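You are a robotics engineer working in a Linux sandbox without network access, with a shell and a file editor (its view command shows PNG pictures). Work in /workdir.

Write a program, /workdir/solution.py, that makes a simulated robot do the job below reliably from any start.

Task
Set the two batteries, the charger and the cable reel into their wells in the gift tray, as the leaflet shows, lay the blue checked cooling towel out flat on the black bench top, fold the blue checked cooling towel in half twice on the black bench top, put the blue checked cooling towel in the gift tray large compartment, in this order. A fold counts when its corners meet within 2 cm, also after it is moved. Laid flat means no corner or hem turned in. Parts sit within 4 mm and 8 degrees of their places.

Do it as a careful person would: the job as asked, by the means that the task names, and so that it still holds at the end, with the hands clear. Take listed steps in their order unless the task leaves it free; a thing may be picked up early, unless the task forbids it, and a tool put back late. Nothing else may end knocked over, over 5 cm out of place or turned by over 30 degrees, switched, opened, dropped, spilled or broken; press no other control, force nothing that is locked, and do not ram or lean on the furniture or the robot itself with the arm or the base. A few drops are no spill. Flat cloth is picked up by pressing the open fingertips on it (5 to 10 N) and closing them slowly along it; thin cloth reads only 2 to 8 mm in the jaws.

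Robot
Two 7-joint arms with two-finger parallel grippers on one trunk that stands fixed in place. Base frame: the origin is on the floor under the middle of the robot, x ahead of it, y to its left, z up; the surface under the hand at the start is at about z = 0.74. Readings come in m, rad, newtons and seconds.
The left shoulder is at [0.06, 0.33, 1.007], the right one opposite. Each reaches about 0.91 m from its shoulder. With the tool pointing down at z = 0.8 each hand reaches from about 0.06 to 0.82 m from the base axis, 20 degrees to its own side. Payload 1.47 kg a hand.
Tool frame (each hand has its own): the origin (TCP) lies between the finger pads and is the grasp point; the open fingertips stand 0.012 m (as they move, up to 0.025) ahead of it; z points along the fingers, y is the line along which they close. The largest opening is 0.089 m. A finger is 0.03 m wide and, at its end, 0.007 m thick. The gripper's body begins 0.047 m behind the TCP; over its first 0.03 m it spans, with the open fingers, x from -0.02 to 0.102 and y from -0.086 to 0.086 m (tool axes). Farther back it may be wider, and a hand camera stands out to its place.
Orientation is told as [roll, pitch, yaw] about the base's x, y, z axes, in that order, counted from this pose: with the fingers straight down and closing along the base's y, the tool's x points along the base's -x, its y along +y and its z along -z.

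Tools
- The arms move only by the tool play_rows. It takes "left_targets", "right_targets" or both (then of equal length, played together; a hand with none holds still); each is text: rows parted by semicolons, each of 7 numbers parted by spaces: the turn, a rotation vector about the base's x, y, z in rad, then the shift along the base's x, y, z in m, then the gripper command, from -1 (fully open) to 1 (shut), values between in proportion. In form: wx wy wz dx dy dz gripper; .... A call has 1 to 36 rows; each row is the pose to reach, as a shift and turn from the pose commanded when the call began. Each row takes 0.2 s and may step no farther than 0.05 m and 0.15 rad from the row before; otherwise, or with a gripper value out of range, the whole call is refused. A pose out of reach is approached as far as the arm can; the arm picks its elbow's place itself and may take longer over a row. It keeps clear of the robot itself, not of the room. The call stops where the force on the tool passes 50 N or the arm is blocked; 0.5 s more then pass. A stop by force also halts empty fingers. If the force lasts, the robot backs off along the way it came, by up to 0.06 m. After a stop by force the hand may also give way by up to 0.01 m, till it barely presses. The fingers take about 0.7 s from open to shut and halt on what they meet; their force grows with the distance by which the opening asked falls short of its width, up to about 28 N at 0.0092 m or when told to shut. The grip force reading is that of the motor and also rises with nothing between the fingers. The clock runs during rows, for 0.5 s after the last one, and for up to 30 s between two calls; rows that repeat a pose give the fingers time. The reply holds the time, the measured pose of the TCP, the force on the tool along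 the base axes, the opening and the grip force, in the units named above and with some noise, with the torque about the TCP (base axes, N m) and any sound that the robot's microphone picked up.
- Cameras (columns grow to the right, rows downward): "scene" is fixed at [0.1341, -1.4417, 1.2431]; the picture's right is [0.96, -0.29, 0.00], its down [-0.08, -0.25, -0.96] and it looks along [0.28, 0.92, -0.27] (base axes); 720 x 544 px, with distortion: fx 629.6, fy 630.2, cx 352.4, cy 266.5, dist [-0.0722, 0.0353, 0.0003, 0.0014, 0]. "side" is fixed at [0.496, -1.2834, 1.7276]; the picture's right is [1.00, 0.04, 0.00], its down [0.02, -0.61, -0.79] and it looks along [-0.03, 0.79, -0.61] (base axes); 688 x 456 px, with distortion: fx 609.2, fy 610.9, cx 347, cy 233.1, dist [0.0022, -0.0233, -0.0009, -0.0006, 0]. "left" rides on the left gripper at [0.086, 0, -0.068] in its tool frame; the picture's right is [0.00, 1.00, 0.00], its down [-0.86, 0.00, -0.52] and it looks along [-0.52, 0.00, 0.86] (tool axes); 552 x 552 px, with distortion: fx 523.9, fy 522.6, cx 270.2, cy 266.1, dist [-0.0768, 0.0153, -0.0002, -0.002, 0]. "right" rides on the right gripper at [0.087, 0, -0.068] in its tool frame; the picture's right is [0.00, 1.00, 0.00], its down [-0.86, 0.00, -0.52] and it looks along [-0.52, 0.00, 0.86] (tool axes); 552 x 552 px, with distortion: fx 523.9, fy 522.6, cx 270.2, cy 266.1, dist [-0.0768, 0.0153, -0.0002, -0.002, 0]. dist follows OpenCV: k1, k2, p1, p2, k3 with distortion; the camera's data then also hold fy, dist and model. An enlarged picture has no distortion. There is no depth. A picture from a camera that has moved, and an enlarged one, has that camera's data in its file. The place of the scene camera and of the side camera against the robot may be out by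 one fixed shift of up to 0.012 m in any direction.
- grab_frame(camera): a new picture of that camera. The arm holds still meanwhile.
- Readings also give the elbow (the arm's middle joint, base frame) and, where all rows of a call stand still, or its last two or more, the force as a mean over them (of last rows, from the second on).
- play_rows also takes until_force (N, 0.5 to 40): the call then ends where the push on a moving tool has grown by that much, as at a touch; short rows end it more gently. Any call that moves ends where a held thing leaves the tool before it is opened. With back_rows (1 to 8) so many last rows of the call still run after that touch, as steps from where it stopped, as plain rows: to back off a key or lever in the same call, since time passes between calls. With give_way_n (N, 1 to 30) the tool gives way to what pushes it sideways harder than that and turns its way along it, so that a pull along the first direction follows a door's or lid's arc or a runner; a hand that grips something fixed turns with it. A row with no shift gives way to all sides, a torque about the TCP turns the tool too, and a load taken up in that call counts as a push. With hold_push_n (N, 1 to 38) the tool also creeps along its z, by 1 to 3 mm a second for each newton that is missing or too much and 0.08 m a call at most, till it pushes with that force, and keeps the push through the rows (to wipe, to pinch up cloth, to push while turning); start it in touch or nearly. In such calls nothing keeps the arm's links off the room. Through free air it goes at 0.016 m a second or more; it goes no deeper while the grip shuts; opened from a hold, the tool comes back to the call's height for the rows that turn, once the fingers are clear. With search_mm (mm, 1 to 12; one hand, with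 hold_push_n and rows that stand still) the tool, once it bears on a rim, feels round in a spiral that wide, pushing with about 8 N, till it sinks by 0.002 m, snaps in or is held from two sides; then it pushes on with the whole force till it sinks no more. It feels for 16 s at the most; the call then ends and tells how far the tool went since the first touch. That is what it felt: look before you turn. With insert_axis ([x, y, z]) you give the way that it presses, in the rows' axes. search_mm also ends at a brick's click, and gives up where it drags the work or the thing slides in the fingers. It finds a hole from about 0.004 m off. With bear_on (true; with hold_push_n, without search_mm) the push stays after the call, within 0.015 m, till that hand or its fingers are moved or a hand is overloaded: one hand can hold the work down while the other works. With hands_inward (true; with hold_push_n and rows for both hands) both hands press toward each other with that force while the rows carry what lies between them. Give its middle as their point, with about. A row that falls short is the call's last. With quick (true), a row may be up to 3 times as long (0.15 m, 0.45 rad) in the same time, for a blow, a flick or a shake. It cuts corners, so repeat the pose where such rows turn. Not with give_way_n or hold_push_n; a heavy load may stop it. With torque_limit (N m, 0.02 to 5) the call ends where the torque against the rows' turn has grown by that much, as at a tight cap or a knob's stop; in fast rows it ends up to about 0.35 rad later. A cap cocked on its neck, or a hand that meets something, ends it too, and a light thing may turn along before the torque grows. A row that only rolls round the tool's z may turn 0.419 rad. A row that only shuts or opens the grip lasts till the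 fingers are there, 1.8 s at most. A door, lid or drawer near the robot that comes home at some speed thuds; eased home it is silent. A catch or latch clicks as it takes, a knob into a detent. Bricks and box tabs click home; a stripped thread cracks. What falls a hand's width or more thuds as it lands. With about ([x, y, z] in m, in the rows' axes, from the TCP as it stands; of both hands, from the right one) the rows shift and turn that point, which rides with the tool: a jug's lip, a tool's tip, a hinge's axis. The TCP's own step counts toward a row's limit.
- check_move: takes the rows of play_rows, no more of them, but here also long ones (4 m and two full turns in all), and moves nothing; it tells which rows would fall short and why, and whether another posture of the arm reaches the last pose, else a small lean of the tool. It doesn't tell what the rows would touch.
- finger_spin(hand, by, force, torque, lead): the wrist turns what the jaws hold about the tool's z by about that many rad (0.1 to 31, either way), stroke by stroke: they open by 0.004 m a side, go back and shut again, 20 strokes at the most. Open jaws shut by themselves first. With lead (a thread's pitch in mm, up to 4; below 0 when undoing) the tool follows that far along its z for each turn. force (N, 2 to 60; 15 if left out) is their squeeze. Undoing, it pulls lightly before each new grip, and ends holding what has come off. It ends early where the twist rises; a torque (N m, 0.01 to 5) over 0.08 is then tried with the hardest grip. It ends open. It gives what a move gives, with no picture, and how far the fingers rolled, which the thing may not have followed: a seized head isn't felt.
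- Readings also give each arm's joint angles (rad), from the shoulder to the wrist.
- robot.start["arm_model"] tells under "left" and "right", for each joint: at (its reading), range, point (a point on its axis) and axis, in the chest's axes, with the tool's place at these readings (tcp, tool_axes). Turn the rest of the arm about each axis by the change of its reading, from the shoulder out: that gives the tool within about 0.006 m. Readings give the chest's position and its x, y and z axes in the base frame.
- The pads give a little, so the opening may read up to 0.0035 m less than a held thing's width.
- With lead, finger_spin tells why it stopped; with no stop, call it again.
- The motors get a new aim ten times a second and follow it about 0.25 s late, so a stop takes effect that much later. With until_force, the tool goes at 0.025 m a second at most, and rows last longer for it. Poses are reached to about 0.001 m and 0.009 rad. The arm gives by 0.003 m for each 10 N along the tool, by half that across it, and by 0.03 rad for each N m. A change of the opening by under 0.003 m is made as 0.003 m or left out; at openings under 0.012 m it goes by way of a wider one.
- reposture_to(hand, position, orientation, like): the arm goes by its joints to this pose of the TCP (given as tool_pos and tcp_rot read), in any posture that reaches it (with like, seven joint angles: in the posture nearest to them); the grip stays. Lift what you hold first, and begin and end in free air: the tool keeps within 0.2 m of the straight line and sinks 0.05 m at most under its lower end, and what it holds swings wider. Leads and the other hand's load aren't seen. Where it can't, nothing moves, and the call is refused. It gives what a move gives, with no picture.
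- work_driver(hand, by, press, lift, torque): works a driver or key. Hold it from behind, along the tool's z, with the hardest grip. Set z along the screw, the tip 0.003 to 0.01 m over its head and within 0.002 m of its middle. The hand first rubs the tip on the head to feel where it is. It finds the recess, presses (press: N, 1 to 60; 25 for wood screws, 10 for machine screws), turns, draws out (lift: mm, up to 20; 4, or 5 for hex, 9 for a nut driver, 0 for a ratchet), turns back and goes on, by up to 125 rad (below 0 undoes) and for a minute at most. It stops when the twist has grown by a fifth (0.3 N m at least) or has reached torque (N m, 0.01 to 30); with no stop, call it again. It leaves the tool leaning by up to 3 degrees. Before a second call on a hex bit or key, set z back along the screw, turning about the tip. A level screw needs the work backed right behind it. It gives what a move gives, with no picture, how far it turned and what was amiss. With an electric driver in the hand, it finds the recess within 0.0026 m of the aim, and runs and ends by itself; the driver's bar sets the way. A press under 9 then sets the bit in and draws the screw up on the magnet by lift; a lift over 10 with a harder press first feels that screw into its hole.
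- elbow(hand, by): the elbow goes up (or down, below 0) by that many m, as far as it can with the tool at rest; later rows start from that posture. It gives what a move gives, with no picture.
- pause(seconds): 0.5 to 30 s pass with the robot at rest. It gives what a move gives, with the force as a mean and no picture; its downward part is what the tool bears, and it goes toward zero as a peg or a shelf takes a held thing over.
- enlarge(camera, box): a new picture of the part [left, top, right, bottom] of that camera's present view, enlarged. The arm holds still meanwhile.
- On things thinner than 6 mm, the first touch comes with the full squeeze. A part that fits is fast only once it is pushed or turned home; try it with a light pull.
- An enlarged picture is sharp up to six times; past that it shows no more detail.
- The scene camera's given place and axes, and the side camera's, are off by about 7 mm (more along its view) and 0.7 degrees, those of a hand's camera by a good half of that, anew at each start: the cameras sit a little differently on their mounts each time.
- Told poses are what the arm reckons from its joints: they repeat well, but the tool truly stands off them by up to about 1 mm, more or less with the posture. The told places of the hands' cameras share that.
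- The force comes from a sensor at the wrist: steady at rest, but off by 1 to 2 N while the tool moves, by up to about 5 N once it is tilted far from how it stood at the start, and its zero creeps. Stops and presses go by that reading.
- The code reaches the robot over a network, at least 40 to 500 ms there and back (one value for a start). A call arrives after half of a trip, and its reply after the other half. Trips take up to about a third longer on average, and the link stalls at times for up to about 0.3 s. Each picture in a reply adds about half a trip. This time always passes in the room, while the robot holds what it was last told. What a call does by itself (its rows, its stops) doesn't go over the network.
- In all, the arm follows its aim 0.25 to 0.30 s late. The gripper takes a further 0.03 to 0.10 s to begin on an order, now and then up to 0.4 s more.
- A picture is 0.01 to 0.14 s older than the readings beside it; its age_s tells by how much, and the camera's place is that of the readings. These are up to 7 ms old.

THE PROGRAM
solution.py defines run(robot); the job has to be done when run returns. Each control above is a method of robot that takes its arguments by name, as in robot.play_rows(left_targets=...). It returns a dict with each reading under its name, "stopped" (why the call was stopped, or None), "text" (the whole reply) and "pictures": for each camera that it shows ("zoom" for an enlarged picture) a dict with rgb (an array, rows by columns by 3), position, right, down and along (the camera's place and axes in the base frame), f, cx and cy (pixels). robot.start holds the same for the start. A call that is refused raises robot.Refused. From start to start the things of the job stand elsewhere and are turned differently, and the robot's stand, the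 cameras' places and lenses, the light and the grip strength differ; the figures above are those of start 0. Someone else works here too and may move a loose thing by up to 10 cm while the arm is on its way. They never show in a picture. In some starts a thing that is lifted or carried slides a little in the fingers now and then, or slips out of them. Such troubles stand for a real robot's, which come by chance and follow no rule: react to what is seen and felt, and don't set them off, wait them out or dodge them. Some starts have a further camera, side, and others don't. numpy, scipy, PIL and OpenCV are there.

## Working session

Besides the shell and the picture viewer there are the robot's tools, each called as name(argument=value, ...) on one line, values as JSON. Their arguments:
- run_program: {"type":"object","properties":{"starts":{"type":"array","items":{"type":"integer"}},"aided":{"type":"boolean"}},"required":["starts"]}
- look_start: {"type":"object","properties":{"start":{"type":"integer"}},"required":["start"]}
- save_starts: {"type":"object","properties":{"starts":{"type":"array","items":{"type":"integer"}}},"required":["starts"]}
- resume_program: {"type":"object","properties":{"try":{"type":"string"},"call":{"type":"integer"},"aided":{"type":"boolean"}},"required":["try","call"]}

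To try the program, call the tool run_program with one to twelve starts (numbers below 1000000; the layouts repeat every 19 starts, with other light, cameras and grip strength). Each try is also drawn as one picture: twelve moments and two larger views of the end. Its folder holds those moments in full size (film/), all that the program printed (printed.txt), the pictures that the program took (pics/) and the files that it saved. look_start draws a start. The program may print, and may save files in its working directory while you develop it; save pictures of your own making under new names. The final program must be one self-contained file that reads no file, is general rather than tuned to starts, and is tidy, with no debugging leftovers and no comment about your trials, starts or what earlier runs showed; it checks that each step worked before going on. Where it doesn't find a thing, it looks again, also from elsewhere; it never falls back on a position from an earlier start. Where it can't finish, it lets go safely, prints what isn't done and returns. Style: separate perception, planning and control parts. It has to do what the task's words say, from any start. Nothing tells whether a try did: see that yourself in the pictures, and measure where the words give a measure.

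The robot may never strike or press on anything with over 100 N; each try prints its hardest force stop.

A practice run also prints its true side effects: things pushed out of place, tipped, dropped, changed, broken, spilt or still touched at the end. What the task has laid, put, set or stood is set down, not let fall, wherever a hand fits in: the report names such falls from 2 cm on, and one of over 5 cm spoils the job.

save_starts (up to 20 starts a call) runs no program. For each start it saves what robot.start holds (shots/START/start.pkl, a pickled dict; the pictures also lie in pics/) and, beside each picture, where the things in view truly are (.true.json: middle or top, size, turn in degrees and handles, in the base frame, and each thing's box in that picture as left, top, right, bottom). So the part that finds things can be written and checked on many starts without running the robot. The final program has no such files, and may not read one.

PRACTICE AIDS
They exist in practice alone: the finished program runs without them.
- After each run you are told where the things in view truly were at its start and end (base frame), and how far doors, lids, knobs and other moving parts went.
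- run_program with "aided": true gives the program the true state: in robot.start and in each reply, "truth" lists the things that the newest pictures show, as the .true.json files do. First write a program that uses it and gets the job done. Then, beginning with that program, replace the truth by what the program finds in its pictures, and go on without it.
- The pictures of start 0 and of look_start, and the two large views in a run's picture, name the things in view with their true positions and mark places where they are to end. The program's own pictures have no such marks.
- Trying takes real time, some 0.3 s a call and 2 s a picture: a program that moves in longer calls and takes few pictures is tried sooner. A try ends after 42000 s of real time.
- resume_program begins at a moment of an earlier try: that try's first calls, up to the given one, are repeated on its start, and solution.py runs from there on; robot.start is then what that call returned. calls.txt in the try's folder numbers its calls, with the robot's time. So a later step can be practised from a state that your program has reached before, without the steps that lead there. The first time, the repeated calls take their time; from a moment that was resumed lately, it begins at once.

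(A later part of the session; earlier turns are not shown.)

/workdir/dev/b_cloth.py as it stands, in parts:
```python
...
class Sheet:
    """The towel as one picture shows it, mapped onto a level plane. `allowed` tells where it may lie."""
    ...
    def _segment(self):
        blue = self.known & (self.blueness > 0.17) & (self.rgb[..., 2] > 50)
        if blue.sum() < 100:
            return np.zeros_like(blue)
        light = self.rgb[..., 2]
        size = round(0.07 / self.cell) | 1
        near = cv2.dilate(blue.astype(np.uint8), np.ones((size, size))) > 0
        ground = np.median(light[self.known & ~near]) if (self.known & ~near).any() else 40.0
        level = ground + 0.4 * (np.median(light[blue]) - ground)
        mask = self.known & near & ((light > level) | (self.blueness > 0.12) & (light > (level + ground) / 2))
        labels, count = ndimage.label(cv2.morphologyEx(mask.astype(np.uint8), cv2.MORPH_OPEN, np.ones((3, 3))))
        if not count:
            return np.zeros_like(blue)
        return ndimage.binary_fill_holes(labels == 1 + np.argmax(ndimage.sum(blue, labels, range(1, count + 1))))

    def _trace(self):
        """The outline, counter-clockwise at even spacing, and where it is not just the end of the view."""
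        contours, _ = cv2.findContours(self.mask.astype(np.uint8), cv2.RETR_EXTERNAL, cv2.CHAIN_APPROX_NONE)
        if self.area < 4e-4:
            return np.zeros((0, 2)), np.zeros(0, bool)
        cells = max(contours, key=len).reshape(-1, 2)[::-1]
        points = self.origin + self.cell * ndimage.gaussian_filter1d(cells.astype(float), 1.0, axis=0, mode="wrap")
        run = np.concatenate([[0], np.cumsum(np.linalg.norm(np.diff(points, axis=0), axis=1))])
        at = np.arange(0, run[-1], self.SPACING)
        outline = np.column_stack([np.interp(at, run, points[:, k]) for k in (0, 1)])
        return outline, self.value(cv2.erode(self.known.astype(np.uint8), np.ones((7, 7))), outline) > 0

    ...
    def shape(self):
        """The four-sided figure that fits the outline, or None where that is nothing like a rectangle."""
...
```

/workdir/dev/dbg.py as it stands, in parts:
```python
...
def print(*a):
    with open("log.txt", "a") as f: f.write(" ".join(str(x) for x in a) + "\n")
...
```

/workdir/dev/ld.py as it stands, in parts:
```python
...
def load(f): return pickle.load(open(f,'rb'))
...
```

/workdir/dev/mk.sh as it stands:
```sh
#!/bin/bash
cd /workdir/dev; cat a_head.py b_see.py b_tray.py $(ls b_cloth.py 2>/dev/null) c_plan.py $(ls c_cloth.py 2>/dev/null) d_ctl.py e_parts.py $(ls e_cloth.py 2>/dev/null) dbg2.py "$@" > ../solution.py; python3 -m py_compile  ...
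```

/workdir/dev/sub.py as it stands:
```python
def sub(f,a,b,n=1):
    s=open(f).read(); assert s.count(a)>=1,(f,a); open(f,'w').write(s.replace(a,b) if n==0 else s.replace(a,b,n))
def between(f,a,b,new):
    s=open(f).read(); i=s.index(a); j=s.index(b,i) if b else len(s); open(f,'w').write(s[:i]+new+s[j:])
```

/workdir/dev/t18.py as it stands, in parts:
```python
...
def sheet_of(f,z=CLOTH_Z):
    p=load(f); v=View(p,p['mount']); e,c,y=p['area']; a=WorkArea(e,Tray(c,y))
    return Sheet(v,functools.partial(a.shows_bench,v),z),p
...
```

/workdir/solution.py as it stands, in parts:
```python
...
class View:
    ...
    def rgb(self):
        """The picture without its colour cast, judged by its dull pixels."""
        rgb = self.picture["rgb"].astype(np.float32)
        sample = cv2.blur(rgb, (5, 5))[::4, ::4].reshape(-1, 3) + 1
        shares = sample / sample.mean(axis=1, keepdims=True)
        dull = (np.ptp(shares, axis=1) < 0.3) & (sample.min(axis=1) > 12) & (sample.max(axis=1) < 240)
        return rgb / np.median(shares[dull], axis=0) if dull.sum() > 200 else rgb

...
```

```bash
cd /workdir/dev; cat e_parts.py
```

```text
# ---------------------------------------------------------------- the job: getting to know the bench

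class Unfinished(Exception):
    """A step that could not be done."""


class Bench:
    """The robot at the bench, and what it has seen there."""

    def __init__(self, robot):
        self.arms, self.eyes = Arms(robot), Eyes(robot)
        self.tray = None
        self.parts = []

    def park(self, hand):
        self.arms.travel({hand: parking_pose(hand)}, clear=0.9)
        self.arms.straighten(hand)

    def withdraw(self):
        """Sets down whatever a hand may still hold and takes both hands clear."""
        arms = self.arms
        for hand in HANDS:
            pose = arms.pose[hand]
            if arms.opening(hand) > pose.opening + (0.008 if pose.opening else 0.0004):
                arms.move({hand: within_reach(hand, pose.at_z(0.78))}, step=0.01, until_force=4)
                arms.move({hand: arms.pose[hand].but(opening=min(arms.opening(hand) + 0.02, FULL_OPENING))}, settle=2)
            self.park(hand)

    def look_at(self, hand, xy, distance):
        """A picture of a spot on the bench from above, or None where the arm cannot take one."""
        target = at_height(xy, BENCH_Z)
        pose = (viewpoint(hand, target, distance, SIDE[hand] * math.pi, self.tray)
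                or viewpoint(hand, target, distance, middle_yaw(hand, target), self.tray))
        if pose is None:
            return None
        if self.arms.pose[hand].opening == 0:
            pose.opening = 0.0
        self.arms.travel({hand: pose}, clear=0.86)
        return self.eyes.look(hand)

    def locate_tray(self):
        """Searches for the tray, then measures it from straight above."""
        spots = [] if self.tray is None else [self.tray.centre]
        for xy in spots + [(0.5, -0.3), (0.65, -0.3), (0.5, -0.55), (0.5, -0.05), (0.35, -0.3)]:
            view = self.look_at("right", xy, 0.55)
            tray = view and find_tray(view)
            view = tray and self.look_at("right", tray.centre + [0.0, -0.02], 0.45)
            tray = view and find_tray(view)
            if tray:
                self.tray = tray
                return
        raise Unfinished("the gift tray was not found")

    def find_edge(self):
        """How far ahead the bench begins."""
        for xy in ((0.35, 0.0), (0.45, -0.1), (0.3, 0.1)):
            view = self.look_at("right", xy, 0.45)
            edge = view and find_bench_edge(view)
            if edge:
                return edge
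        raise Unfinished("the bench's edge was not found")

    def note_parts(self, view, kinds=(BATTERY, CHARGER, REEL)):
        seen = [part for kind in kinds for part in find_parts(view, kind, self.tray)]
        self.parts = seen + [old for old in self.parts if all(old.gap_to(new) > 0.025 for new in seen)]
        return seen

    def search_parts(self, enough):
        """Looks over the bench, nearer and nearer, until `enough` holds for the parts seen."""
        near = [(-0.12, -0.08), (-0.12, 0.17), (-0.08, 0.4), (-0.1, -0.25), (0.0, 0.0), (0.12, 0.45), (-0.15, 0.62)]
        for distance, shift in ((0.5, (0.0, 0.0)), (0.36, (-0.04, 0.1)), (0.42, (0.05, -0.06))):
            for spot in near:
                if enough(self.parts):
                    return True
                xy = self.tray.points(at_height(np.add(spot, shift), 0.0))
                view = xy[1] < 0.3 and self.look_at("right", xy, distance)
                if view:
                    self.note_parts(view)
        return enough(self.parts)

    def calibrate(self, hand):
        """Finds how a hand's camera sits on its mount, from several views of one resting part."""
        for _ in range(3):
            plans = [(calibration_poses(hand, part.p, self.tray), part) for part in self.parts if part.kind is not CHARGER]
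            poses, part = max(plans, key=lambda plan: len(plan[0]) + 0.5 * (plan[1].kind is REEL), default=([], None))
            sightings = []
            for pose in poses:
                self.arms.travel({hand: pose}, clear=0.86)
                view = self.eyes.look(hand)
                seen = [new for new in self.note_parts(view, [part.kind]) if new.gap_to(part) < 0.03]
                sightings += [(view.picture, new) for new in seen[:1]]
            if len(sightings) < max(2, len(poses) - 2):
                self.parts = [other for other in self.parts if other is not part]
                continue
            mount, misfits = fit_mount(sightings)
            if np.median(misfits) < 1.0 and misfits.max() < 3.0:
                self.eyes.mount[hand] = mount
                return

    def get_to_know(self):
        self.park("left")
        self.locate_tray()
        self.search_parts(lambda parts: len(parts) >= len(WELLS))
        self.calibrate("right")
        self.park("right")
        self.calibrate("left")
        self.park("left")
        self.locate_tray()


# ---------------------------------------------------------------- the job: parts into their wells

class PartSetter:
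    """Sets the parts into their wells with the right hand."""
    hand = "right"

    def __init__(self, bench):
        self.bench, self.arms, self.eyes = bench, bench.arms, bench.eyes
        self.filled, self.troubled = [], False

    @property
    def seated(self):
        return [self.bench.tray.seat(well) for well in self.filled]

    def set_all(self):
        for _ in range(3):
            for well in WELLS:
                if well not in self.filled:
                    self.fill(well)
            if self.troubled:  # a part that fell may have knocked another
                self.filled = list(filter(self.is_seated, WELLS))
            if len(self.filled) == len(WELLS):
                return
        raise Unfinished("the parts do not stay in their wells")

    def fill(self, well):
        for _ in range(10):
            if self.troubled and self.clear_tray(well) or self.try_to_set(well):
                self.filled.append(well)
                return
            self.troubled = True
        raise Unfinished("the %s is not in its well" % well[0].name)

    def try_to_set(self, well):
        part = self.hover_over(well[0])
        held = part and self.pick_up(part)
        return bool(held) and self.insert(held, well) and self.is_seated(well)

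    def hover_over(self, kind):
        """Brings the open hand just above a loose part and returns the part once it is seen at rest there."""
        bench, part = self.bench, None
        for _ in range(10):
            if part is None:
                if not bench.search_parts(lambda parts: any(part.kind is kind for part in parts)):
                    return None
                part, lift = next(part for part in bench.parts if part.kind is kind), 0.07
            grasp = grasp_pose(self.hand, part, bench.tray, bench.parts)
            self.arms.travel({self.hand: grasp.shifted(lift * UP).but(opening=FULL_OPENING)}, clear=grasp.p[2] + lift)
            view = self.eyes.look(self.hand)
            bench.parts = [other for other in bench.parts if other is not part]
            seen = min(bench.note_parts(view, [kind]), key=part.gap_to, default=None)
            if seen and lift < 0.05 and seen.gap_to(part) < 0.002:
                return pointed_right_way(view, seen)
            lift = 0.04 if seen and seen.gap_to(part) < 0.02 else 0.07
            part = seen
        return None

    def lower(self, goal, guarded=0.024):
        """Lowers the hand, for the last part of the way by touch. Returns how far above the goal it stopped."""
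        arms, hand = self.arms, self.hand
        arms.move({hand: goal.at_z(min(goal.p[2] + guarded, arms.pose[hand].p[2]))}, step=0.02)
        arms.move({hand: goal}, step=0.003, until_force=3.5)
        return arms.pose[hand].p[2] - goal.p[2]

    def grip_at(self, grasp, shut_to, rise=0.0):
        """Lowers the open fingers to a grasp and shuts them. False if they were held up or have caught nothing."""
        arms, hand = self.arms, self.hand
        short = self.lower(grasp, 0.028)
        if short > 0.007:
            return False
        arms.move({hand: grasp.shifted((rise + 1.3 * max(short, 0.0)) * UP).but(opening=shut_to)}, jaw=0.012, settle=1)
        return self.holds()

    def holds(self):
        return self.arms.opening(self.hand) > self.arms.pose[self.hand].opening + 0.008

    def let_go(self, rise=0.06):
        arms, hand = self.arms, self.hand
        arms.move({hand: arms.pose[hand].but(opening=min(arms.opening(hand) + 0.007, FULL_OPENING))}, jaw=0.1, settle=1)
        arms.move({hand: arms.pose[hand].shifted(rise * UP)}, step=0.02)

    def pick_up(self, part):
        """Grips and lifts a part. Returns it as it hangs in the hand, or None."""
        arms, hand, kind = self.arms, self.hand, part.kind
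        grasp = grasp_pose(hand, part, self.bench.tray, self.bench.parts)
        grasp.yaw = wrap(grasp.yaw, arms.pose[hand].yaw, math.pi)
        if self.grip_at(grasp, max(kind.width - 0.02, 0.0)) and abs(arms.opening(hand) - kind.width) < 0.005:
            before = arms.pose[hand]
            self.bench.parts = [other for other in self.bench.parts if other.gap_to(part) > 0.02]
            arms.move({hand: before.shifted(CARRY_LIFT * UP)}, step=0.025)
            if self.holds():
                return carried(replace(part, yaw=before.yaw) if kind is REEL else part, before, arms.pose[hand])
        self.let_go()
        return None

    def insert(self, held, well):
        """Carries the held part to its well and lets it in. A part that will not go in is set aside."""
        arms, hand, bench = self.arms, self.hand, self.bench
        at, depth = arms.pose[hand], WELL_RIM + 0.001 + fingertip_lead(held.kind.width)
        for aside in ((0, 0), (0, 0.0018), (0.002, 0), (-0.002, 0), (0, -0.0018)):
            arms.travel({hand: pose_to_set(hand, at, held, bench.tray.seat(well)).at_z(at.p[2])}, clear=at.p[2])
            tray = refine_tray(self.eyes.look(hand), bench.tray, 0.005)
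            check_held(carried(held, at, arms.pose[hand]), tray, bench.tray, arms.opening(hand))
            if tray.quality < 0.13 or not self.holds():
                break
            bench.tray = replace(bench.tray, centre=bench.tray.centre + (tray.seat(well).p - bench.tray.seat(well).p)[:2])
            short = self.lower(pose_to_set(hand, at, held, tray.seat(well)).shifted(at_height(aside, 0.0)).at_z(depth))
            note("lowered", short * 1000, arms.force(hand))
            if short < 0.002 and self.holds():
                self.let_go(0.025)
                return True
            arms.move({hand: arms.pose[hand].at_z(at.p[2])}, step=0.02)
            if short > 0.0075:  # higher than a bracket would hold it: it has slid in the fingers
                break
        self.set_aside(held.kind, CARRY_LIFT)
        return False

    def set_aside(self, kind, lift):
        """Sets a held part, whose underside is at most `lift` over the bench, down at a clear place."""
        arms, hand = self.arms, self.hand
        spot, now = spare_spot(self.bench.tray, self.bench.parts), arms.pose[hand]
        if self.holds():
            arms.travel({hand: now.but(p=at_height(spot, now.p[2]), yaw=np.clip(now.yaw, -5.0, 0.0))})
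        if self.holds():
            self.lower(arms.pose[hand].shifted(-(lift + 0.002) * UP), lift)
            self.bench.parts.insert(0, Part(kind, at_height(spot, BENCH_Z + kind.height / 2), now.yaw))
        self.let_go()

    def is_seated(self, well):
        """Feels the top of what is in a well: a part that rests on the brackets stands too high."""
        arms, hand, seat = self.arms, self.hand, self.bench.tray.seat(well)
        goal = upright_pose(hand, seat.p[:2], TRAY_FLOOR + seat.kind.height - 0.004, seat.yaw, 0.0, self.bench.tray)
        goal.yaw = wrap(goal.yaw, arms.pose[hand].yaw, math.pi)
        arms.travel({hand: goal.shifted(0.03 * UP)}, clear=goal.p[2] + 0.03)
        error = self.lower(goal) - 0.004
        arms.move({hand: arms.pose[hand].at_z(0.83)})
        note("seated", error * 1000)
        return abs(error) < 0.002

    def look_for_stray(self, kind):
        bench, outline, xy = self.bench, None, self.bench.tray.centre
        for distance in (0.5, 0.3):
            view = bench.look_at(self.hand, xy, distance)
            closer = view and find_stray(view, kind, bench.tray, self.seated)
            note("stray", _D.n - 1, closer is not None and bounding_box(closer), true_part(kind, xy))
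            if closer is None:
                break
            outline, xy = closer, bounding_box(closer)[0]
        return outline

    def clear_tray(self, well):
        """Takes out a part that has come to lie in the tray or at its wall. True if it lies in its well instead."""
        bench, kind = self.bench, well[0]
        bench.locate_tray()
        for attempt in range(9):
            outline = self.look_for_stray(kind)
            if outline is None:
                break
            if np.linalg.norm(bounding_box(outline)[0] - bench.tray.seat(well).p[:2]) < 0.003 and self.is_seated(well):
                return True
            others = self.seated + [part for part in bench.parts if part.kind is not kind]
            grasps = stray_grasps(self.hand, kind, outline, bench.tray, others)[:2]
            if attempt % 3 >= len(grasps):
                self.drag(outline)
            elif self.take_out(kind, grasps[attempt % 3]):
                break
        return False

    def take_out(self, kind, grasp):
        arms, hand = self.arms, self.hand
        arms.travel({hand: grasp.at_z(0.83)}, clear=0.83)
        shut_to = max(grasp.opening - 0.038, 0.0)
        if self.grip_at(grasp, shut_to, fingertip_lead(shut_to) - fingertip_lead(grasp.opening)):
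            tips = arms.pose[hand].p[2] - fingertip_lead(arms.opening(hand))
            arms.move({hand: arms.pose[hand].shifted(0.036 * UP)}, step=0.02)
            note("taken", arms.opening(hand), tips, true_part(kind, grasp.p))
            if self.holds():
                self.set_aside(kind, tips + 0.036 - BENCH_Z - 0.003)
                return True
        self.let_go()
        return False

    def drag(self, outline):
        """Presses lightly on a part that the fingers cannot get round and draws it away from the walls."""
        arms, hand, tray = self.arms, self.hand, self.bench.tray
        middle, lie, _, _ = bounding_box(outline)
        x, y = tray.local(middle)
        toward = tray.points([0.0, WELLS_Y if y < DIVIDER_Y else COMPARTMENT_Y, 0.0])[:2] - middle
        goal = upright_pose(hand, middle, TRAY_FLOOR + 0.01, lie, 0.0, tray)
        arms.travel({hand: goal.at_z(0.84)}, clear=0.84)
        self.lower(goal, 0.05)
        shift = unit(toward) * (0.03 if tray.covers(middle) else -0.03)
        arms.move({hand: arms.pose[hand].shifted(at_height(shift, 0.0))}, step=0.004, hold_push_n=3)
        note("dragged", arms.pose[hand].p, arms.force(hand))
        arms.move({hand: arms.pose[hand].at_z(0.84)})
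```

```bash
cd /workdir/dev; cat lg.sh mkr.py t16.py t24.py raw.py; ./lg.sh '092_start3[34]' 'touch|press|slid|span|held|mount' | cut -c1-210 | head -150
```

```text
#!/bin/bash
# lg.sh GLOB [exclude-regex]
for d in /workdir/runs/$1; do echo "== $(basename $d)"; (grep -q '^edge' $d/log.txt && sed -n '/^edge/,$p' $d/log.txt || cat $d/log.txt) | grep -v "${2:-^  span\|^hover}" | sed 's/\b0\.\([0-9]\)/.\1/g' | cut -c1-200; done
"""python3 mkr.py x14.py 'PARAMS' run:call:flatsnap ... -> solution.py with the states embedded (keyed by clock)"""
import sys,glob,pickle,subprocess,numpy as np,os
cache=pickle.load(open('states.pkl','rb')) if os.path.exists('states.pkl') else {}
for a in sys.argv[3:]:
    from t18 import sheet_of
    run,call,snap=a.split(':'); r,s=run.split('s'); d='/workdir/runs/%s_start%s/'%(r,s)
    t=[float(l.split()[1]) for l in open(d+'calls.txt') if l.split()[0]==call][0]
    c,y,m,e=pickle.load(open(d+'state.pkl','rb'))
    ph=np.array(sheet_of(glob.glob(d+'snap_%03d_*.pkl'%int(snap))[0])[0].corner_phases()).tolist() if snap.isdigit() else [v for v in cache.values() if v[0]==snap][0][6]
    cache[t]=(run,c.tolist(),float(y),{k:v.tolist() for k,v in m.items()},float(e),int(call),ph)
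pickle.dump(cache,open('states.pkl','wb'))
open('_st.py','w').write('STATES = %r\nP = dict(%s)\n'%(cache,sys.argv[2])+'''
def resume(robot):
    name, c, y, m, e, call, ph = STATES[min(STATES, key=lambda t: abs(t - robot.start['clock']))]
    b = resumed_bench(Counting(robot)); b.tray = Tray(np.array(c), y); b.eyes.mount = {k: np.array(v) for k, v in m.items()}
    b.find_edge = lambda: e; _D.calls = call
    pickle.dump((b.tray.centre, b.tray.yaw, b.eyes.mount, e), open('state.pkl', 'wb'))
    c = ClothHandler(b); _D.area = c.area; note(name, P)
    f = Folder.__new__(Folder); f.cloth, f.arms, f.area, f.phases = c, c.arms, c.area, [np.array(v) for v in ph]
    return name, c, f
''')
subprocess.run(['./mk.sh','_st.py','xlib.py',sys.argv[1]])
"""t16.py COLS SIZE HALF run:snaps  -> plan view round the towel (x up, y left), true corners marked"""
from env import *
ims=[];lab=[]; half=float(sys.argv[3])
for a in sys.argv[4:]:
    run,nums=a.split(':'); r,s=run.split('s')
    for n in nums.split(','):
        n,_,k=n.partition('/')
        p=load(glob.glob('/workdir/runs/%s_start%s/snap_%03d_*.pkl'%(r,s,int(n)))[0]); v=View(p,p['mount']); t=tw(p)
        C=np.array(t['own_corners']); c=C[[int(q) for q in k]].mean(0) if k else np.array(t['centre'])
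        N=int(sys.argv[2]); g=(np.arange(N)-N/2)*2*half/N; X,Y=np.meshgrid(c[0]-g,c[1]-g,indexing='ij')
        im=np.clip(v.sample(np.dstack([X,Y,np.full(X.shape,.745)]))[...,::-1],0,255).astype(np.uint8).copy()
        for i,q in enumerate(v.on_level(v.pixels(C),.745)):
            q=tuple(int(u) for u in ((c[:2]-q)*N/2/half+N/2)[::-1]); cv2.circle(im,q,3,(0,0,255),1); cv2.putText(im,'%d'%i,(q[0]+3,q[1]+12),0,.4,(0,255,255),1)
        ims.append(im); lab.append('%s:%s'%(run,n))
mont('/workdir/v/a.jpg',ims,int(sys.argv[1]),int(sys.argv[2]),labels=lab)
"""t24.py COLS SIZE run:snaps -> Sheet rgb with outline, shape and truth"""
from t18 import sheet_of
from env import *
ims=[];lab=[]
for a in sys.argv[3:]:
    run,nums=a.split(':'); r,s=run.split('s')
    for n in nums.split(','):
        sh,p=sheet_of(glob.glob('/workdir/runs/%s_start%s/snap_%03d_*.pkl'%(r,s,int(n)))[0])
        im=np.clip(sh.rgb[...,::-1],0,255).astype(np.uint8).copy(); im[~sh.known]//=2
        px=lambda q:np.round((np.asarray(q)[...,:2]-sh.origin)/sh.cell).astype(np.int32)
        if len(sh.outline): cv2.polylines(im,[px(sh.outline)],True,(0,255,0))
        if sh.shape: cv2.polylines(im,[px(sh.shape.points)],True,(255,0,255))
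        if tw(p):
            for q in tw(p)['own_corners']: cv2.circle(im,tuple(map(int,px(q))),3,(0,0,255),1)
        ims.append(np.ascontiguousarray(im[::-1]));lab.append('%s:%s'%(run,n))
mont('/workdir/v/a.jpg',ims,int(sys.argv[1]),int(sys.argv[2]),labels=lab)
from ld import *
ims=[];lab=[]
for a in sys.argv[3:]:
    run,nums=a.split(':'); r,s=run.split('s')
    for n in nums.split(','):
        p=load(glob.glob('/workdir/runs/%s_start%s/snap_%03d_*.pkl'%(r,s,int(n)))[0])
        ims.append(marked(p)); lab.append('%s:%s'%(run,n))
mont('/workdir/v/a.jpg',ims,int(sys.argv[1]),int(sys.argv[2]),labels=lab)
== 092_start33
edge .316 .194 call 133
survey 38 call 142 .227 None [[.518,.443,.741],[.476,.4,.741],[.687,.356,.741],[.681,.423,.746]] .240 
first True
hover left 39 [.695 .307] [-1.716  4.315] 1.860 .943
  touch (.800 1.541 4.990 32.258)
  touch (1.480 1.541 7.930 19.065)
  touch (1.931 1.443 7.010 30.569)
  touch (2.724 1.155 7.340 .309)
pinched 2.800
< trail snap 40 t 275 real 390 None
second 40 ((.938 .337) (.597 .425)) [[.456,.064,.747],[.609,.19,.741],[.49,.495,.741],[.463,.288,.745]] .440 
hover right 41 [.456 .064] [-1.262  .587] .452 1.093
  touch (.800 1.640 4.390 42.847)
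  touch (1.480 1.741 6.460 35.336)
  touch (2.228 1.449 6.450 33.530)
  touch (3.051 1.660 6.330 -19.224)
pinched 2.500
  span .378 .030
  span .386 -.050
  span .394 .450
  span .402 .190
  span .410 .310
  span .418 .140
  span .426 .510
  span .434 1.280
< lay_triangle snap 42 t 322 real 660 True
second 42 ((1.241 .346)) [[.63,-.017,.741],[.429,.125,.752],[.598,.444,.756],[.444,.312,.75]] .560 
hover right 43 [.426 .124] [ .419 -1.458] 3.498 1.172
  touch (.800 .836 4.780 -3.086)
pinched 2.000
on top (.524 1.935)
  span .306 .360
  span .314 .170
  span .322 .060
  span .330 .070
  span .338 .550
  span .346 .460
  span .354 1.030
< lay_out snap 44 t 373 real 927 True
survey 44 call 218 .542 None [[.399,.044,.747],[.636,.011,.741],[.598,.386,.742],[.644,.175,.741]] .550 
first True
hover left 45 [.372 .045] [ 1.996 -2.034] 1.823 1.152
  touch (.800 .939 5.830 40.534)
  touch (1.480 .944 7.620 28.261)
  touch (2.228 1.044 7.970 26.249)
  touch (3.020 1.160 7.190 -.329)
pinched 3.100
< trail snap 46 t 422 real 1053 None
second 46 ((.775 .444) (.488 .413)) [[.51,.489,.746],[.461,.348,.741],[.54,.042,.741],[.519,.184,.741]] .380 
hover right 47 [.543 .039] [-.168  .529] 3.099 .985
  touch (.800 .837 5.490 -12.045)
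pinched 2.500
  span .397 .110
  span .405 .380
  span .413 .580
  span .421 .250
  span .429 .470
  span .437 1.370
< lay_triangle snap 48 t 462 real 1240 True
second 48 ((.820 .347) (.704 .446)) [[.608,.422,.741],[.428,.29,.741],[.61,-.034,.742],[.432,.125,.741]] .580 
hover right 49 [.42  .129] [ 4.69  -1.469] 4.252 .801
  touch (.800 .938 5.890 -4.226)
pinched 3.100
on top (.282 2.594)
  span .306 .100
  span .314 .220
  span .322 .760
  span .330 .700
  span .338 .660
  span .346 1.510
< lay_out snap 50 t 510 real 1492 True
survey 50 call 290 .460 None [[.603,.378,.745],[.583,.143,.75],[.364,.024,.741],[.62,.021,.758]] .470 
first False
hover left 51 [.601 .376] [0. 0.] .000 .000
  touch (.800 2.939 5.420 41.378)
  touch (1.480 3.440 7.170 28.653)
  touch (2.228 2.650 6.620 41.916)
  touch (3.051 2.366 6.800 32.234)
  touch (3.956 1.990 7.330 15.567)
  touch (4.382 1.990 7.030 18.844)
  touch (4.997 2.118 7.820 -1.730)
pinched .000
slipped .000
survey 52 call 319 .464 None [[.609,.37,.741],[.584,.147,.75],[.364,.024,.741],[.621,.023,.758]] .470 
first False
hover left 53 [.612 .368] [0. 0.] .000 .000
  touch (.800 2.736 5.430 26.485)
  touch (1.462 2.941 7.580 28.727)
  touch (2.209 2.649 7.130 24.586)
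  touch (2.930 2.264 6.730 21.915)
  touch (3.596 1.682 7.520 -.686)
pinched 4.500
< trail snap 54 t 600 real 1729 None
survey 54 call 344 .360 None [[.514,.504,.741],[.533,.296,.75],[.531,.054,.741],[.461,.146,.741]] .370 
first True
hover left 55 [.532 .051] [-.374 -.174] 2.771 1.189
  touch (.800 .638 6.360 41.348)
  touch (1.480 .737 7.990 25.510)
  touch (2.172 .445 7.250 -.091)
pinched 2.000
STOP stopped in row 14 (left hand): the held thing left the tool; the commanded pose is now the measured one 636.500 [.53  .079 1.027]
slipped .800
survey 56 call 368 .363 None [[.507,.449,.741],[.539,.242,.751],[.491,-.004,.752],[.448,.145,.741]] .380 
first False
hover left 57 [.549 .45 ] [0. 0.] .000 .000
  touch (.800 1.737 6.480 34.041)
  touch (1.480 1.539 7.300 21.945)
  touch (2.039 1.347 7.250 23.620)
  touch (2.707 1.255 7.660 10.427)
pinched 8.100
< trail snap 58 t 692 real 2005 None
survey 58 call 392 .527 None [[.468,.498,.741],[.647,.305,.754],[.524,.035,.751],[.397,.128,.741]] .520 
first True
hover left 59 [.525 .033] [2.221 .97 ] .390 1.230
  touch (.800 .938 6.640 48.563)
  touch (1.480 1.043 7.130 29.191)
  touch (2.228 1.047 7.400 21.639)
  touch (2.830 1.151 7.450 4.411)
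pinched 1.700
< trail snap 60 t 735 real 2154 None
second 60 ((.976 .341)) [[.404,.031,.742],[.593,.168,.748],[.517,.484,.768],[.558,.287,.741]] .460 
hover right 61 [.399 .032] [0. 0.] .000 .000
  touch (.800 1.537 4.130 30.439)
  touch (1.480 1.545 6.400 26.224)
  touch (2.199 1.549 7.420 26.699)
  touch (3.007 1.458 6.930 -4.089)
pinched 2.800
  span .420 -.330
  span .428 -.400
  span .436 -.010
  span .444 .240
  span .452 .390
  span .460 .870
  span .468 1.020
< lay_triangle snap 62 t 781 real 2364 True
second 62 ((1.235 .366)) [[.622,-.031,.741],[.431,.121,.753],[.617,.431,.76],[.4,.271,.755]] .590 
hover right 63 [.425 .119] [.5   .346] 7.288 1.192
  touch (.800 .936 5.280 -16.151)
pinched 2.000
on top (.499 2.649)
  span .328 -.320
  span .336 -.060
  span .344 -.050
  span .352 .550
  span .360 .950
  span .368 4.330
< lay_out snap 64 t 829 real 2704 True
survey 64 call 468 .468 None [[.363,-.012,.748],[.635,.002,.741],[.617,.369,.75],[.566,.118,.75]] .480 
first True
```

```bash
cd /workdir/dev; ./lg.sh '092_start34' 'touch\|press\|slid \|span\|held\|mount' | sed -n '/== fold_lengthwise/,$p' | cut -c1-170 | head -40; ./lg.sh '092_start35' 'touch\|press\|slid \|span\|held\|mount' | grep -B4 -A8 -m1 '== fold_l' | cut -c1-190; ./lg.sh '092_start32' 'touch\|press\|slid \|span\|held\|mount' | grep -B4 -A40 -m1 '== fold_l' | cut -c1-190
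```

```text
== fold_lengthwise call 448
hover left 76 [.595 .431] [ -2.925 -10.978] .000 1.003
hover right 77 [.6   .033] [-11.87   -1.771] 4.127 .559
pinched .400 2.400
slipped .000 1.600
survey 78 call 475 1.004 ([294. 396. 296. 396.] 3 (6 11 7 7)) [[.59,.423,.741],[.306,.419,.749],[.311,.031,.741],[.589,.043,.759]] 1.000 
== fold_lengthwise call 475
hover left 79 [.594 .43 ] [-.989 -4.046] 3.586 1.167
hover right 80 [.602 .032] [0. 0.] .000 1.457
pinched 1.600 1.600
slipped .000 1.600
survey 81 call 502 .674 ([204. 401. 190. 393.] 4 (6 5 0 8)) [[.48,.411,.752],[.31,.415,.749],[.312,.029,.741],[.439,.04,.764]] .680 
survey 82 call 505 .681 ([205. 402. 192. 395.] 4 (6 6 0 8)) [[.48,.411,.752],[.31,.415,.749],[.312,.029,.741],[.439,.04,.764]] .680 
pinched 2.400
< shake_out snap 84 t 919 real 2263 None
END 923.700 2266.958
on top (2.860 .276)
< lay_out snap 53 t 667 real 1894 True
survey 53 call 322 .966 ([289. 391. 287. 397.] 24 (9 6 24 1)) [[.302,.376,.742],[.529,.324,.759],[.558,-.023,.753],[.282,-.014,.747]] .960 
survey 54 call 343 .978 ([290. 390. 287. 399.] 4 (10 5 5 1)) [[.302,.376,.742],[.572,.345,.769],[.558,-.024,.752],[.281,-.017,.745]] .960 
== fold_lengthwise call 343
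survey 56 call 354 .971 ([289. 388. 286. 398.] 4 (10 5 5 2)) [[.302,.376,.742],[.572,.345,.769],[.558,-.024,.752],[.281,-.017,.745]] .960 
== fold_lengthwise call 354
survey 58 call 365 .971 ([289. 388. 286. 398.] 4 (10 5 5 2)) [[.302,.376,.742],[.572,.345,.769],[.558,-.024,.752],[.281,-.017,.745]] .960 
== fold_lengthwise call 365
survey 60 call 376 .971 ([288. 388. 286. 398.] 4 (10 6 5 2)) [[.302,.376,.742],[.572,.345,.769],[.558,-.024,.752],[.281,-.017,.745]] .960 
== fold_lengthwise call 376
survey 62 call 387 .971 ([288. 388. 286. 398.] 4 (10 6 5 1)) [[.302,.376,.742],[.572,.345,.769],[.558,-.024,.752],[.281,-.017,.745]] .960 
survey 63 call 390 .978 ([290. 389. 287. 400.] 4 (10 6 5 2)) [[.302,.376,.742],[.572,.345,.769],[.558,-.024,.752],[.281,-.017,.745]] .960 
on top (2.764 .965)
< lay_out snap 56 t 671 real 1764 True
survey 56 call 358 .996 ([293. 394. 295. 392.] 3 (1 10 0 4)) [[.578,.42,.753],[.297,.407,.751],[.304,.015,.741],[.584,.041,.753]] .990 
survey 57 call 371 .998 ([293. 394. 295. 392.] 3 (1 3 0 3)) [[.578,.42,.753],[.297,.407,.751],[.304,.015,.741],[.592,.035,.752]] .990 
== fold_lengthwise call 371
hover left 58 [.584 .426] [ 1.933 -4.418] 6.065 1.141
hover right 59 [.597 .031] [ .332 -2.169] 7.219 1.038
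pinched 2.400 2.400
survey 60 call 395 .502 ([143. 396. 149. 397.] 7 (5 1 4 0)) 23:13,9,13 z13 01:13,2,-2 z10
align ([4 4] 1.446) ([1 6] 1.450)
survey 61 call 409 .503 ([143. 400. 150. 390.] 4 (0 1 5 0)) 23:11,8,3 z3 01:9,0,-3 z10
align ([-1  0] 1.463) ([3 0] 1.432)
== fold_across call 409
hover left 62 [.355 .409] [0. 0.] .000 .000
pinched 3.600
left behind 63
pinched 3.600
survey 65 call 438 .247 ([147. 186. 150. 196.] 4 (2 0 1 1)) -8,17,14 8,32,15 -5,-32,0 5,-17,3 SPREAD 67
survey 66 call 464 .257 ([147. 203. 144. 204.] 2 (4 0 2 0)) 1,-11,0 2,-6,6 -2,4,0 -1,14,2 SPREAD 25
align ([0 2] 1.426)
feel [3.862 4.961 3.661]
== tow [.441 .205] .939
hover right 69 [.441 .205] [ 4.991 -5.342] 2.952 1.346
pinched 3.200
packed 70 (([ .505 -.21 ] .100 .197 .152) -.002) -14,-4,8 -4,-7,14 5,6,4 12,5,7 SPREAD 27
centred 71 (([ .509 -.194] .000 .196 .150) .020) -15,-3,9 -4,-6,14 6,4,4 13,4,7 SPREAD 28
in tray 72 [6 9] 1.391 -15,-3,9 -4,-6,14 6,4,4 13,4,7 SPREAD 28
< put_in_tray snap 73 t 1003 real 2973 True
END 1009.600 2977.754
```

```bash
cd /workdir/dev; python3 t24.py 2 500 092s33:70,80; cat t18.py | head -20
```

```text
from env import *
import re
def sheet_of(f,z=CLOTH_Z):
    p=load(f); v=View(p,p['mount']); e,c,y=p['area']; a=WorkArea(e,Tray(c,y))
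    return Sheet(v,functools.partial(a.shows_bench,v),z),p
def phases(sh):
    P=sh.shape.points; out=[]
    for a,b in zip(P,np.roll(P,-1,0)):
        u=unit(b-a); L=np.linalg.norm(b-a)
        out.append(np.mean([sh.check_waves(a+u*s,u,left_of(u),.06)[1] for s in np.arange(.03,L-.09,.03)]))
    return np.array(out)
def find(sh,p,first,second,ph1,ph2,skip=.03):
    for _ in range(2):
        w=sh.check_waves(p+skip*(first+second),first,second,.06)*np.exp(-2j*math.pi*skip/CHECK)
        d=-np.angle(w/np.array([ph1,ph2]))*CHECK/2/math.pi
        p=p+d[0]*first+d[1]*second
    return p,np.abs(w)
if __name__=='__main__':
  for d in sorted(glob.glob('/workdir/runs/%s/'%sys.argv[1])):
    L=[l for l in open(d+'log.txt') if l.startswith(('survey','released'))]
```

View /workdir/v/a.jpg

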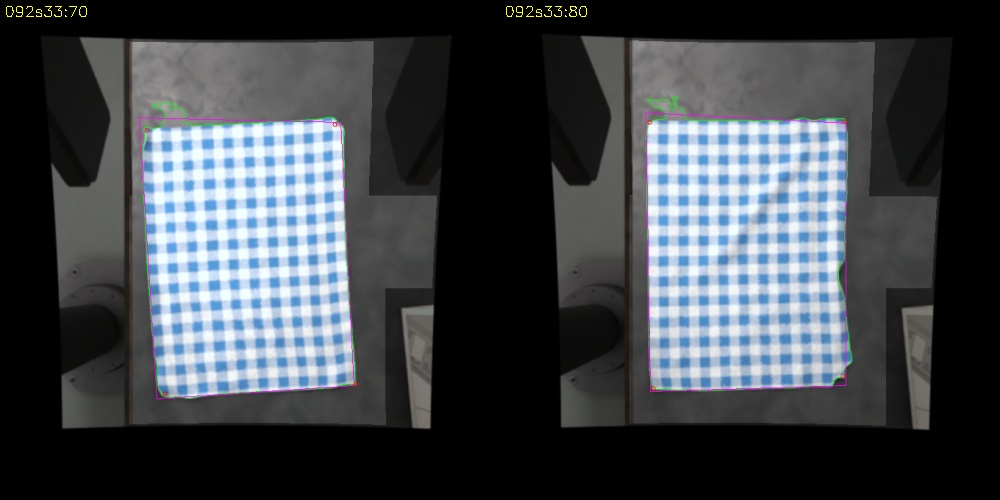

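```bash
cd /workdir/dev; mkdir -p old/v92; cp *.py old/v92/; cat env.py; cat > /tmp/p.py <<'EOF'
from sub import *
sub('b_cloth.py','''        ground = np.median(light[self.known & ~near]) if (self.known & ~near).any() else 40.0
''','''        ground = self._ground_light(self.known & ~near)
''')
sub('b_cloth.py','''    def _trace(self):''','''    def _ground_light(self, bare):
        """How light the bench is at each place, glare included, as told by the bare stretches around it."""
        light = self.rgb[..., 2]
        usual = np.median(light[bare]) if bare.any() else 40.0
        total, weight = (ndimage.uniform_filter(image, round(0.11 / self.cell)) for image in (light * bare, 1.0 * bare))
        return np.clip((total + 0.01 * usual) / (weight + 0.01), usual, usual + 60)

    def _trace(self):''')
EOF
PYTHONPATH=. python3 /tmp/p.py
cat > t25.py <<'EOF'
from t18 import sheet_of
from env import *
new=Sheet._ground_light
old=lambda s,b: np.median(s.rgb[...,2][b]) if b.any() else 40.
n=0
for f in sorted(glob.glob('/workdir/runs/%s/snap_*.pkl'%sys.argv[1])):
    p=load(f)
    if 'area' not in p: continue
    Sheet._ground_light=old; a,_=sheet_of(f); Sheet._ground_light=new; b,_=sheet_of(f); n+=1
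    d=(a.mask!=b.mask).sum()*a.cell**2*1e6
    if d>120: print(f[14:],round(d),round(a.area*1e6),round(b.area*1e6),a.shape and round(a.shape.ragged*1e3),b.shape and round(b.shape.ragged*1e3))
print(n)
EOF
time python3 t25.py '092_start3[1235]'
```

```text
import sys; sys.path.insert(0,'/workdir/dev')
from ld import *
import os,time
for _f in ('a_head','b_see','b_tray','b_cloth','c_plan','c_cloth'):
    if os.path.exists('/workdir/dev/%s.py'%_f): exec(compile(open('/workdir/dev/%s.py'%_f).read(),_f,'exec'))
np.set_printoptions(precision=4,suppress=True,linewidth=160)
def draw(sh, tw=None, half=None):
    im=np.clip(sh.rgb[...,::-1]*(0.5+0.5*sh.known[...,None]),0,255).astype(np.uint8).copy()
    px=lambda p: tuple(int(round(v)) for v in (np.asarray(p)[:2]-sh.origin)/sh.cell)
    for p,s in zip(sh.outline,sh.sure): cv2.circle(im,px(p),0,(0,255,0) if s else (0,0,255),1)
    if tw:
        for c in tw['own_corners']: cv2.circle(im,px(c),3,(255,0,255),-1)
    for c in sh.corners:
        for d in (heading(angle_of(c.inward)+.785),heading(angle_of(c.inward)-.785)): cv2.line(im,px(c.p),px(c.p+d*.03),(0,160,255),2)
    if sh.shape: cv2.polylines(im,[np.array([px(p) for p in sh.shape.points])],True,(0,0,255),1)
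    if len(sh.outline):
        m=(sh.outline.max(0)+sh.outline.min(0))/2; h=int((half or np.ptp(sh.outline,axis=0).max()/2+.03)/sh.cell); cx,cy=px(m)
        im=cv2.copyMakeBorder(im,h,h,h,h,0)[cy:cy+2*h,cx:cx+2*h]
    else: m=sh.origin+340*sh.cell; h=340
    im=cv2.resize(im.transpose(1,0,2)[::-1,::-1],(400,400),interpolation=cv2.INTER_AREA).copy()
    for c in sh.corners:
        q=200-(c.p-m)[::-1]/sh.cell/h*200; cv2.putText(im,'%.2f b%.0f'%(c.score,c.blunt*1000),(int(np.clip(q[0]-30,0,320)),int(np.clip(q[1]-8,30,390))),0,.45,(0,255,255),1)
    if sh.shape: cv2.putText(im,'%s r%.0f b%s'%((sh.shape.sides*1000).round().astype(int),sh.shape.ragged*1000,[round(c.blunt*1000) for c in sh.shape.corners]),(4,394),0,.45,(255,255,255),1)
    return im
def note(*a): print(*a)
def true_tray(p):
    t=[t for t in p['truth'] or [] if t['name']=='gift tray']
    return t and Tray(np.array(t[0]['centre'][:2]),math.radians(t[0]['turn']+90) if 'turn' in t[0] else 0.)
092_start33/snap_037_left.pkl 3979 29418 25440 None None
092_start33/snap_038_left.pkl 996 26494 25499 None None
092_start33/snap_040_right.pkl 2578 46957 44379 None None
092_start33/snap_042_right.pkl 174 53727 53553 None None
092_start33/snap_048_right.pkl 2806 59893 57087 None None
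092_start33/snap_054_left.pkl 168 41931 41763 None None
092_start33/snap_056_left.pkl 198 42316 42118 None None
092_start33/snap_058_left.pkl 980 61443 60463 None None
092_start33/snap_061_right.pkl 736 8099 7362 None None
092_start33/snap_062_right.pkl 4325 64669 60344 None None
092_start33/snap_066_right.pkl 4912 73660 68748 None None
092_start33/snap_068_right.pkl 3229 64121 60892 None None
092_start33/snap_070_left.pkl 1253 117707 116455 20 4
092_start33/snap_071_left.pkl 1245 117702 116457 20 4
092_start33/snap_074_left.pkl 1841 114257 112416 23 10
092_start33/snap_077_left.pkl 1385 117881 116496 25 3
092_start33/snap_080_left.pkl 1172 116129 114957 24 11
157
real	0m52.430s
user	0m49.353s
sys	0m3.813s
```

```bash
cd /workdir/dev; python3 t16.py 4 330 0.04 092s32:59/3,60/23,61/23,65/23,66,72 092s35:55/1,54/1 2>&1 | tail -3
```

```text
(no output)
```

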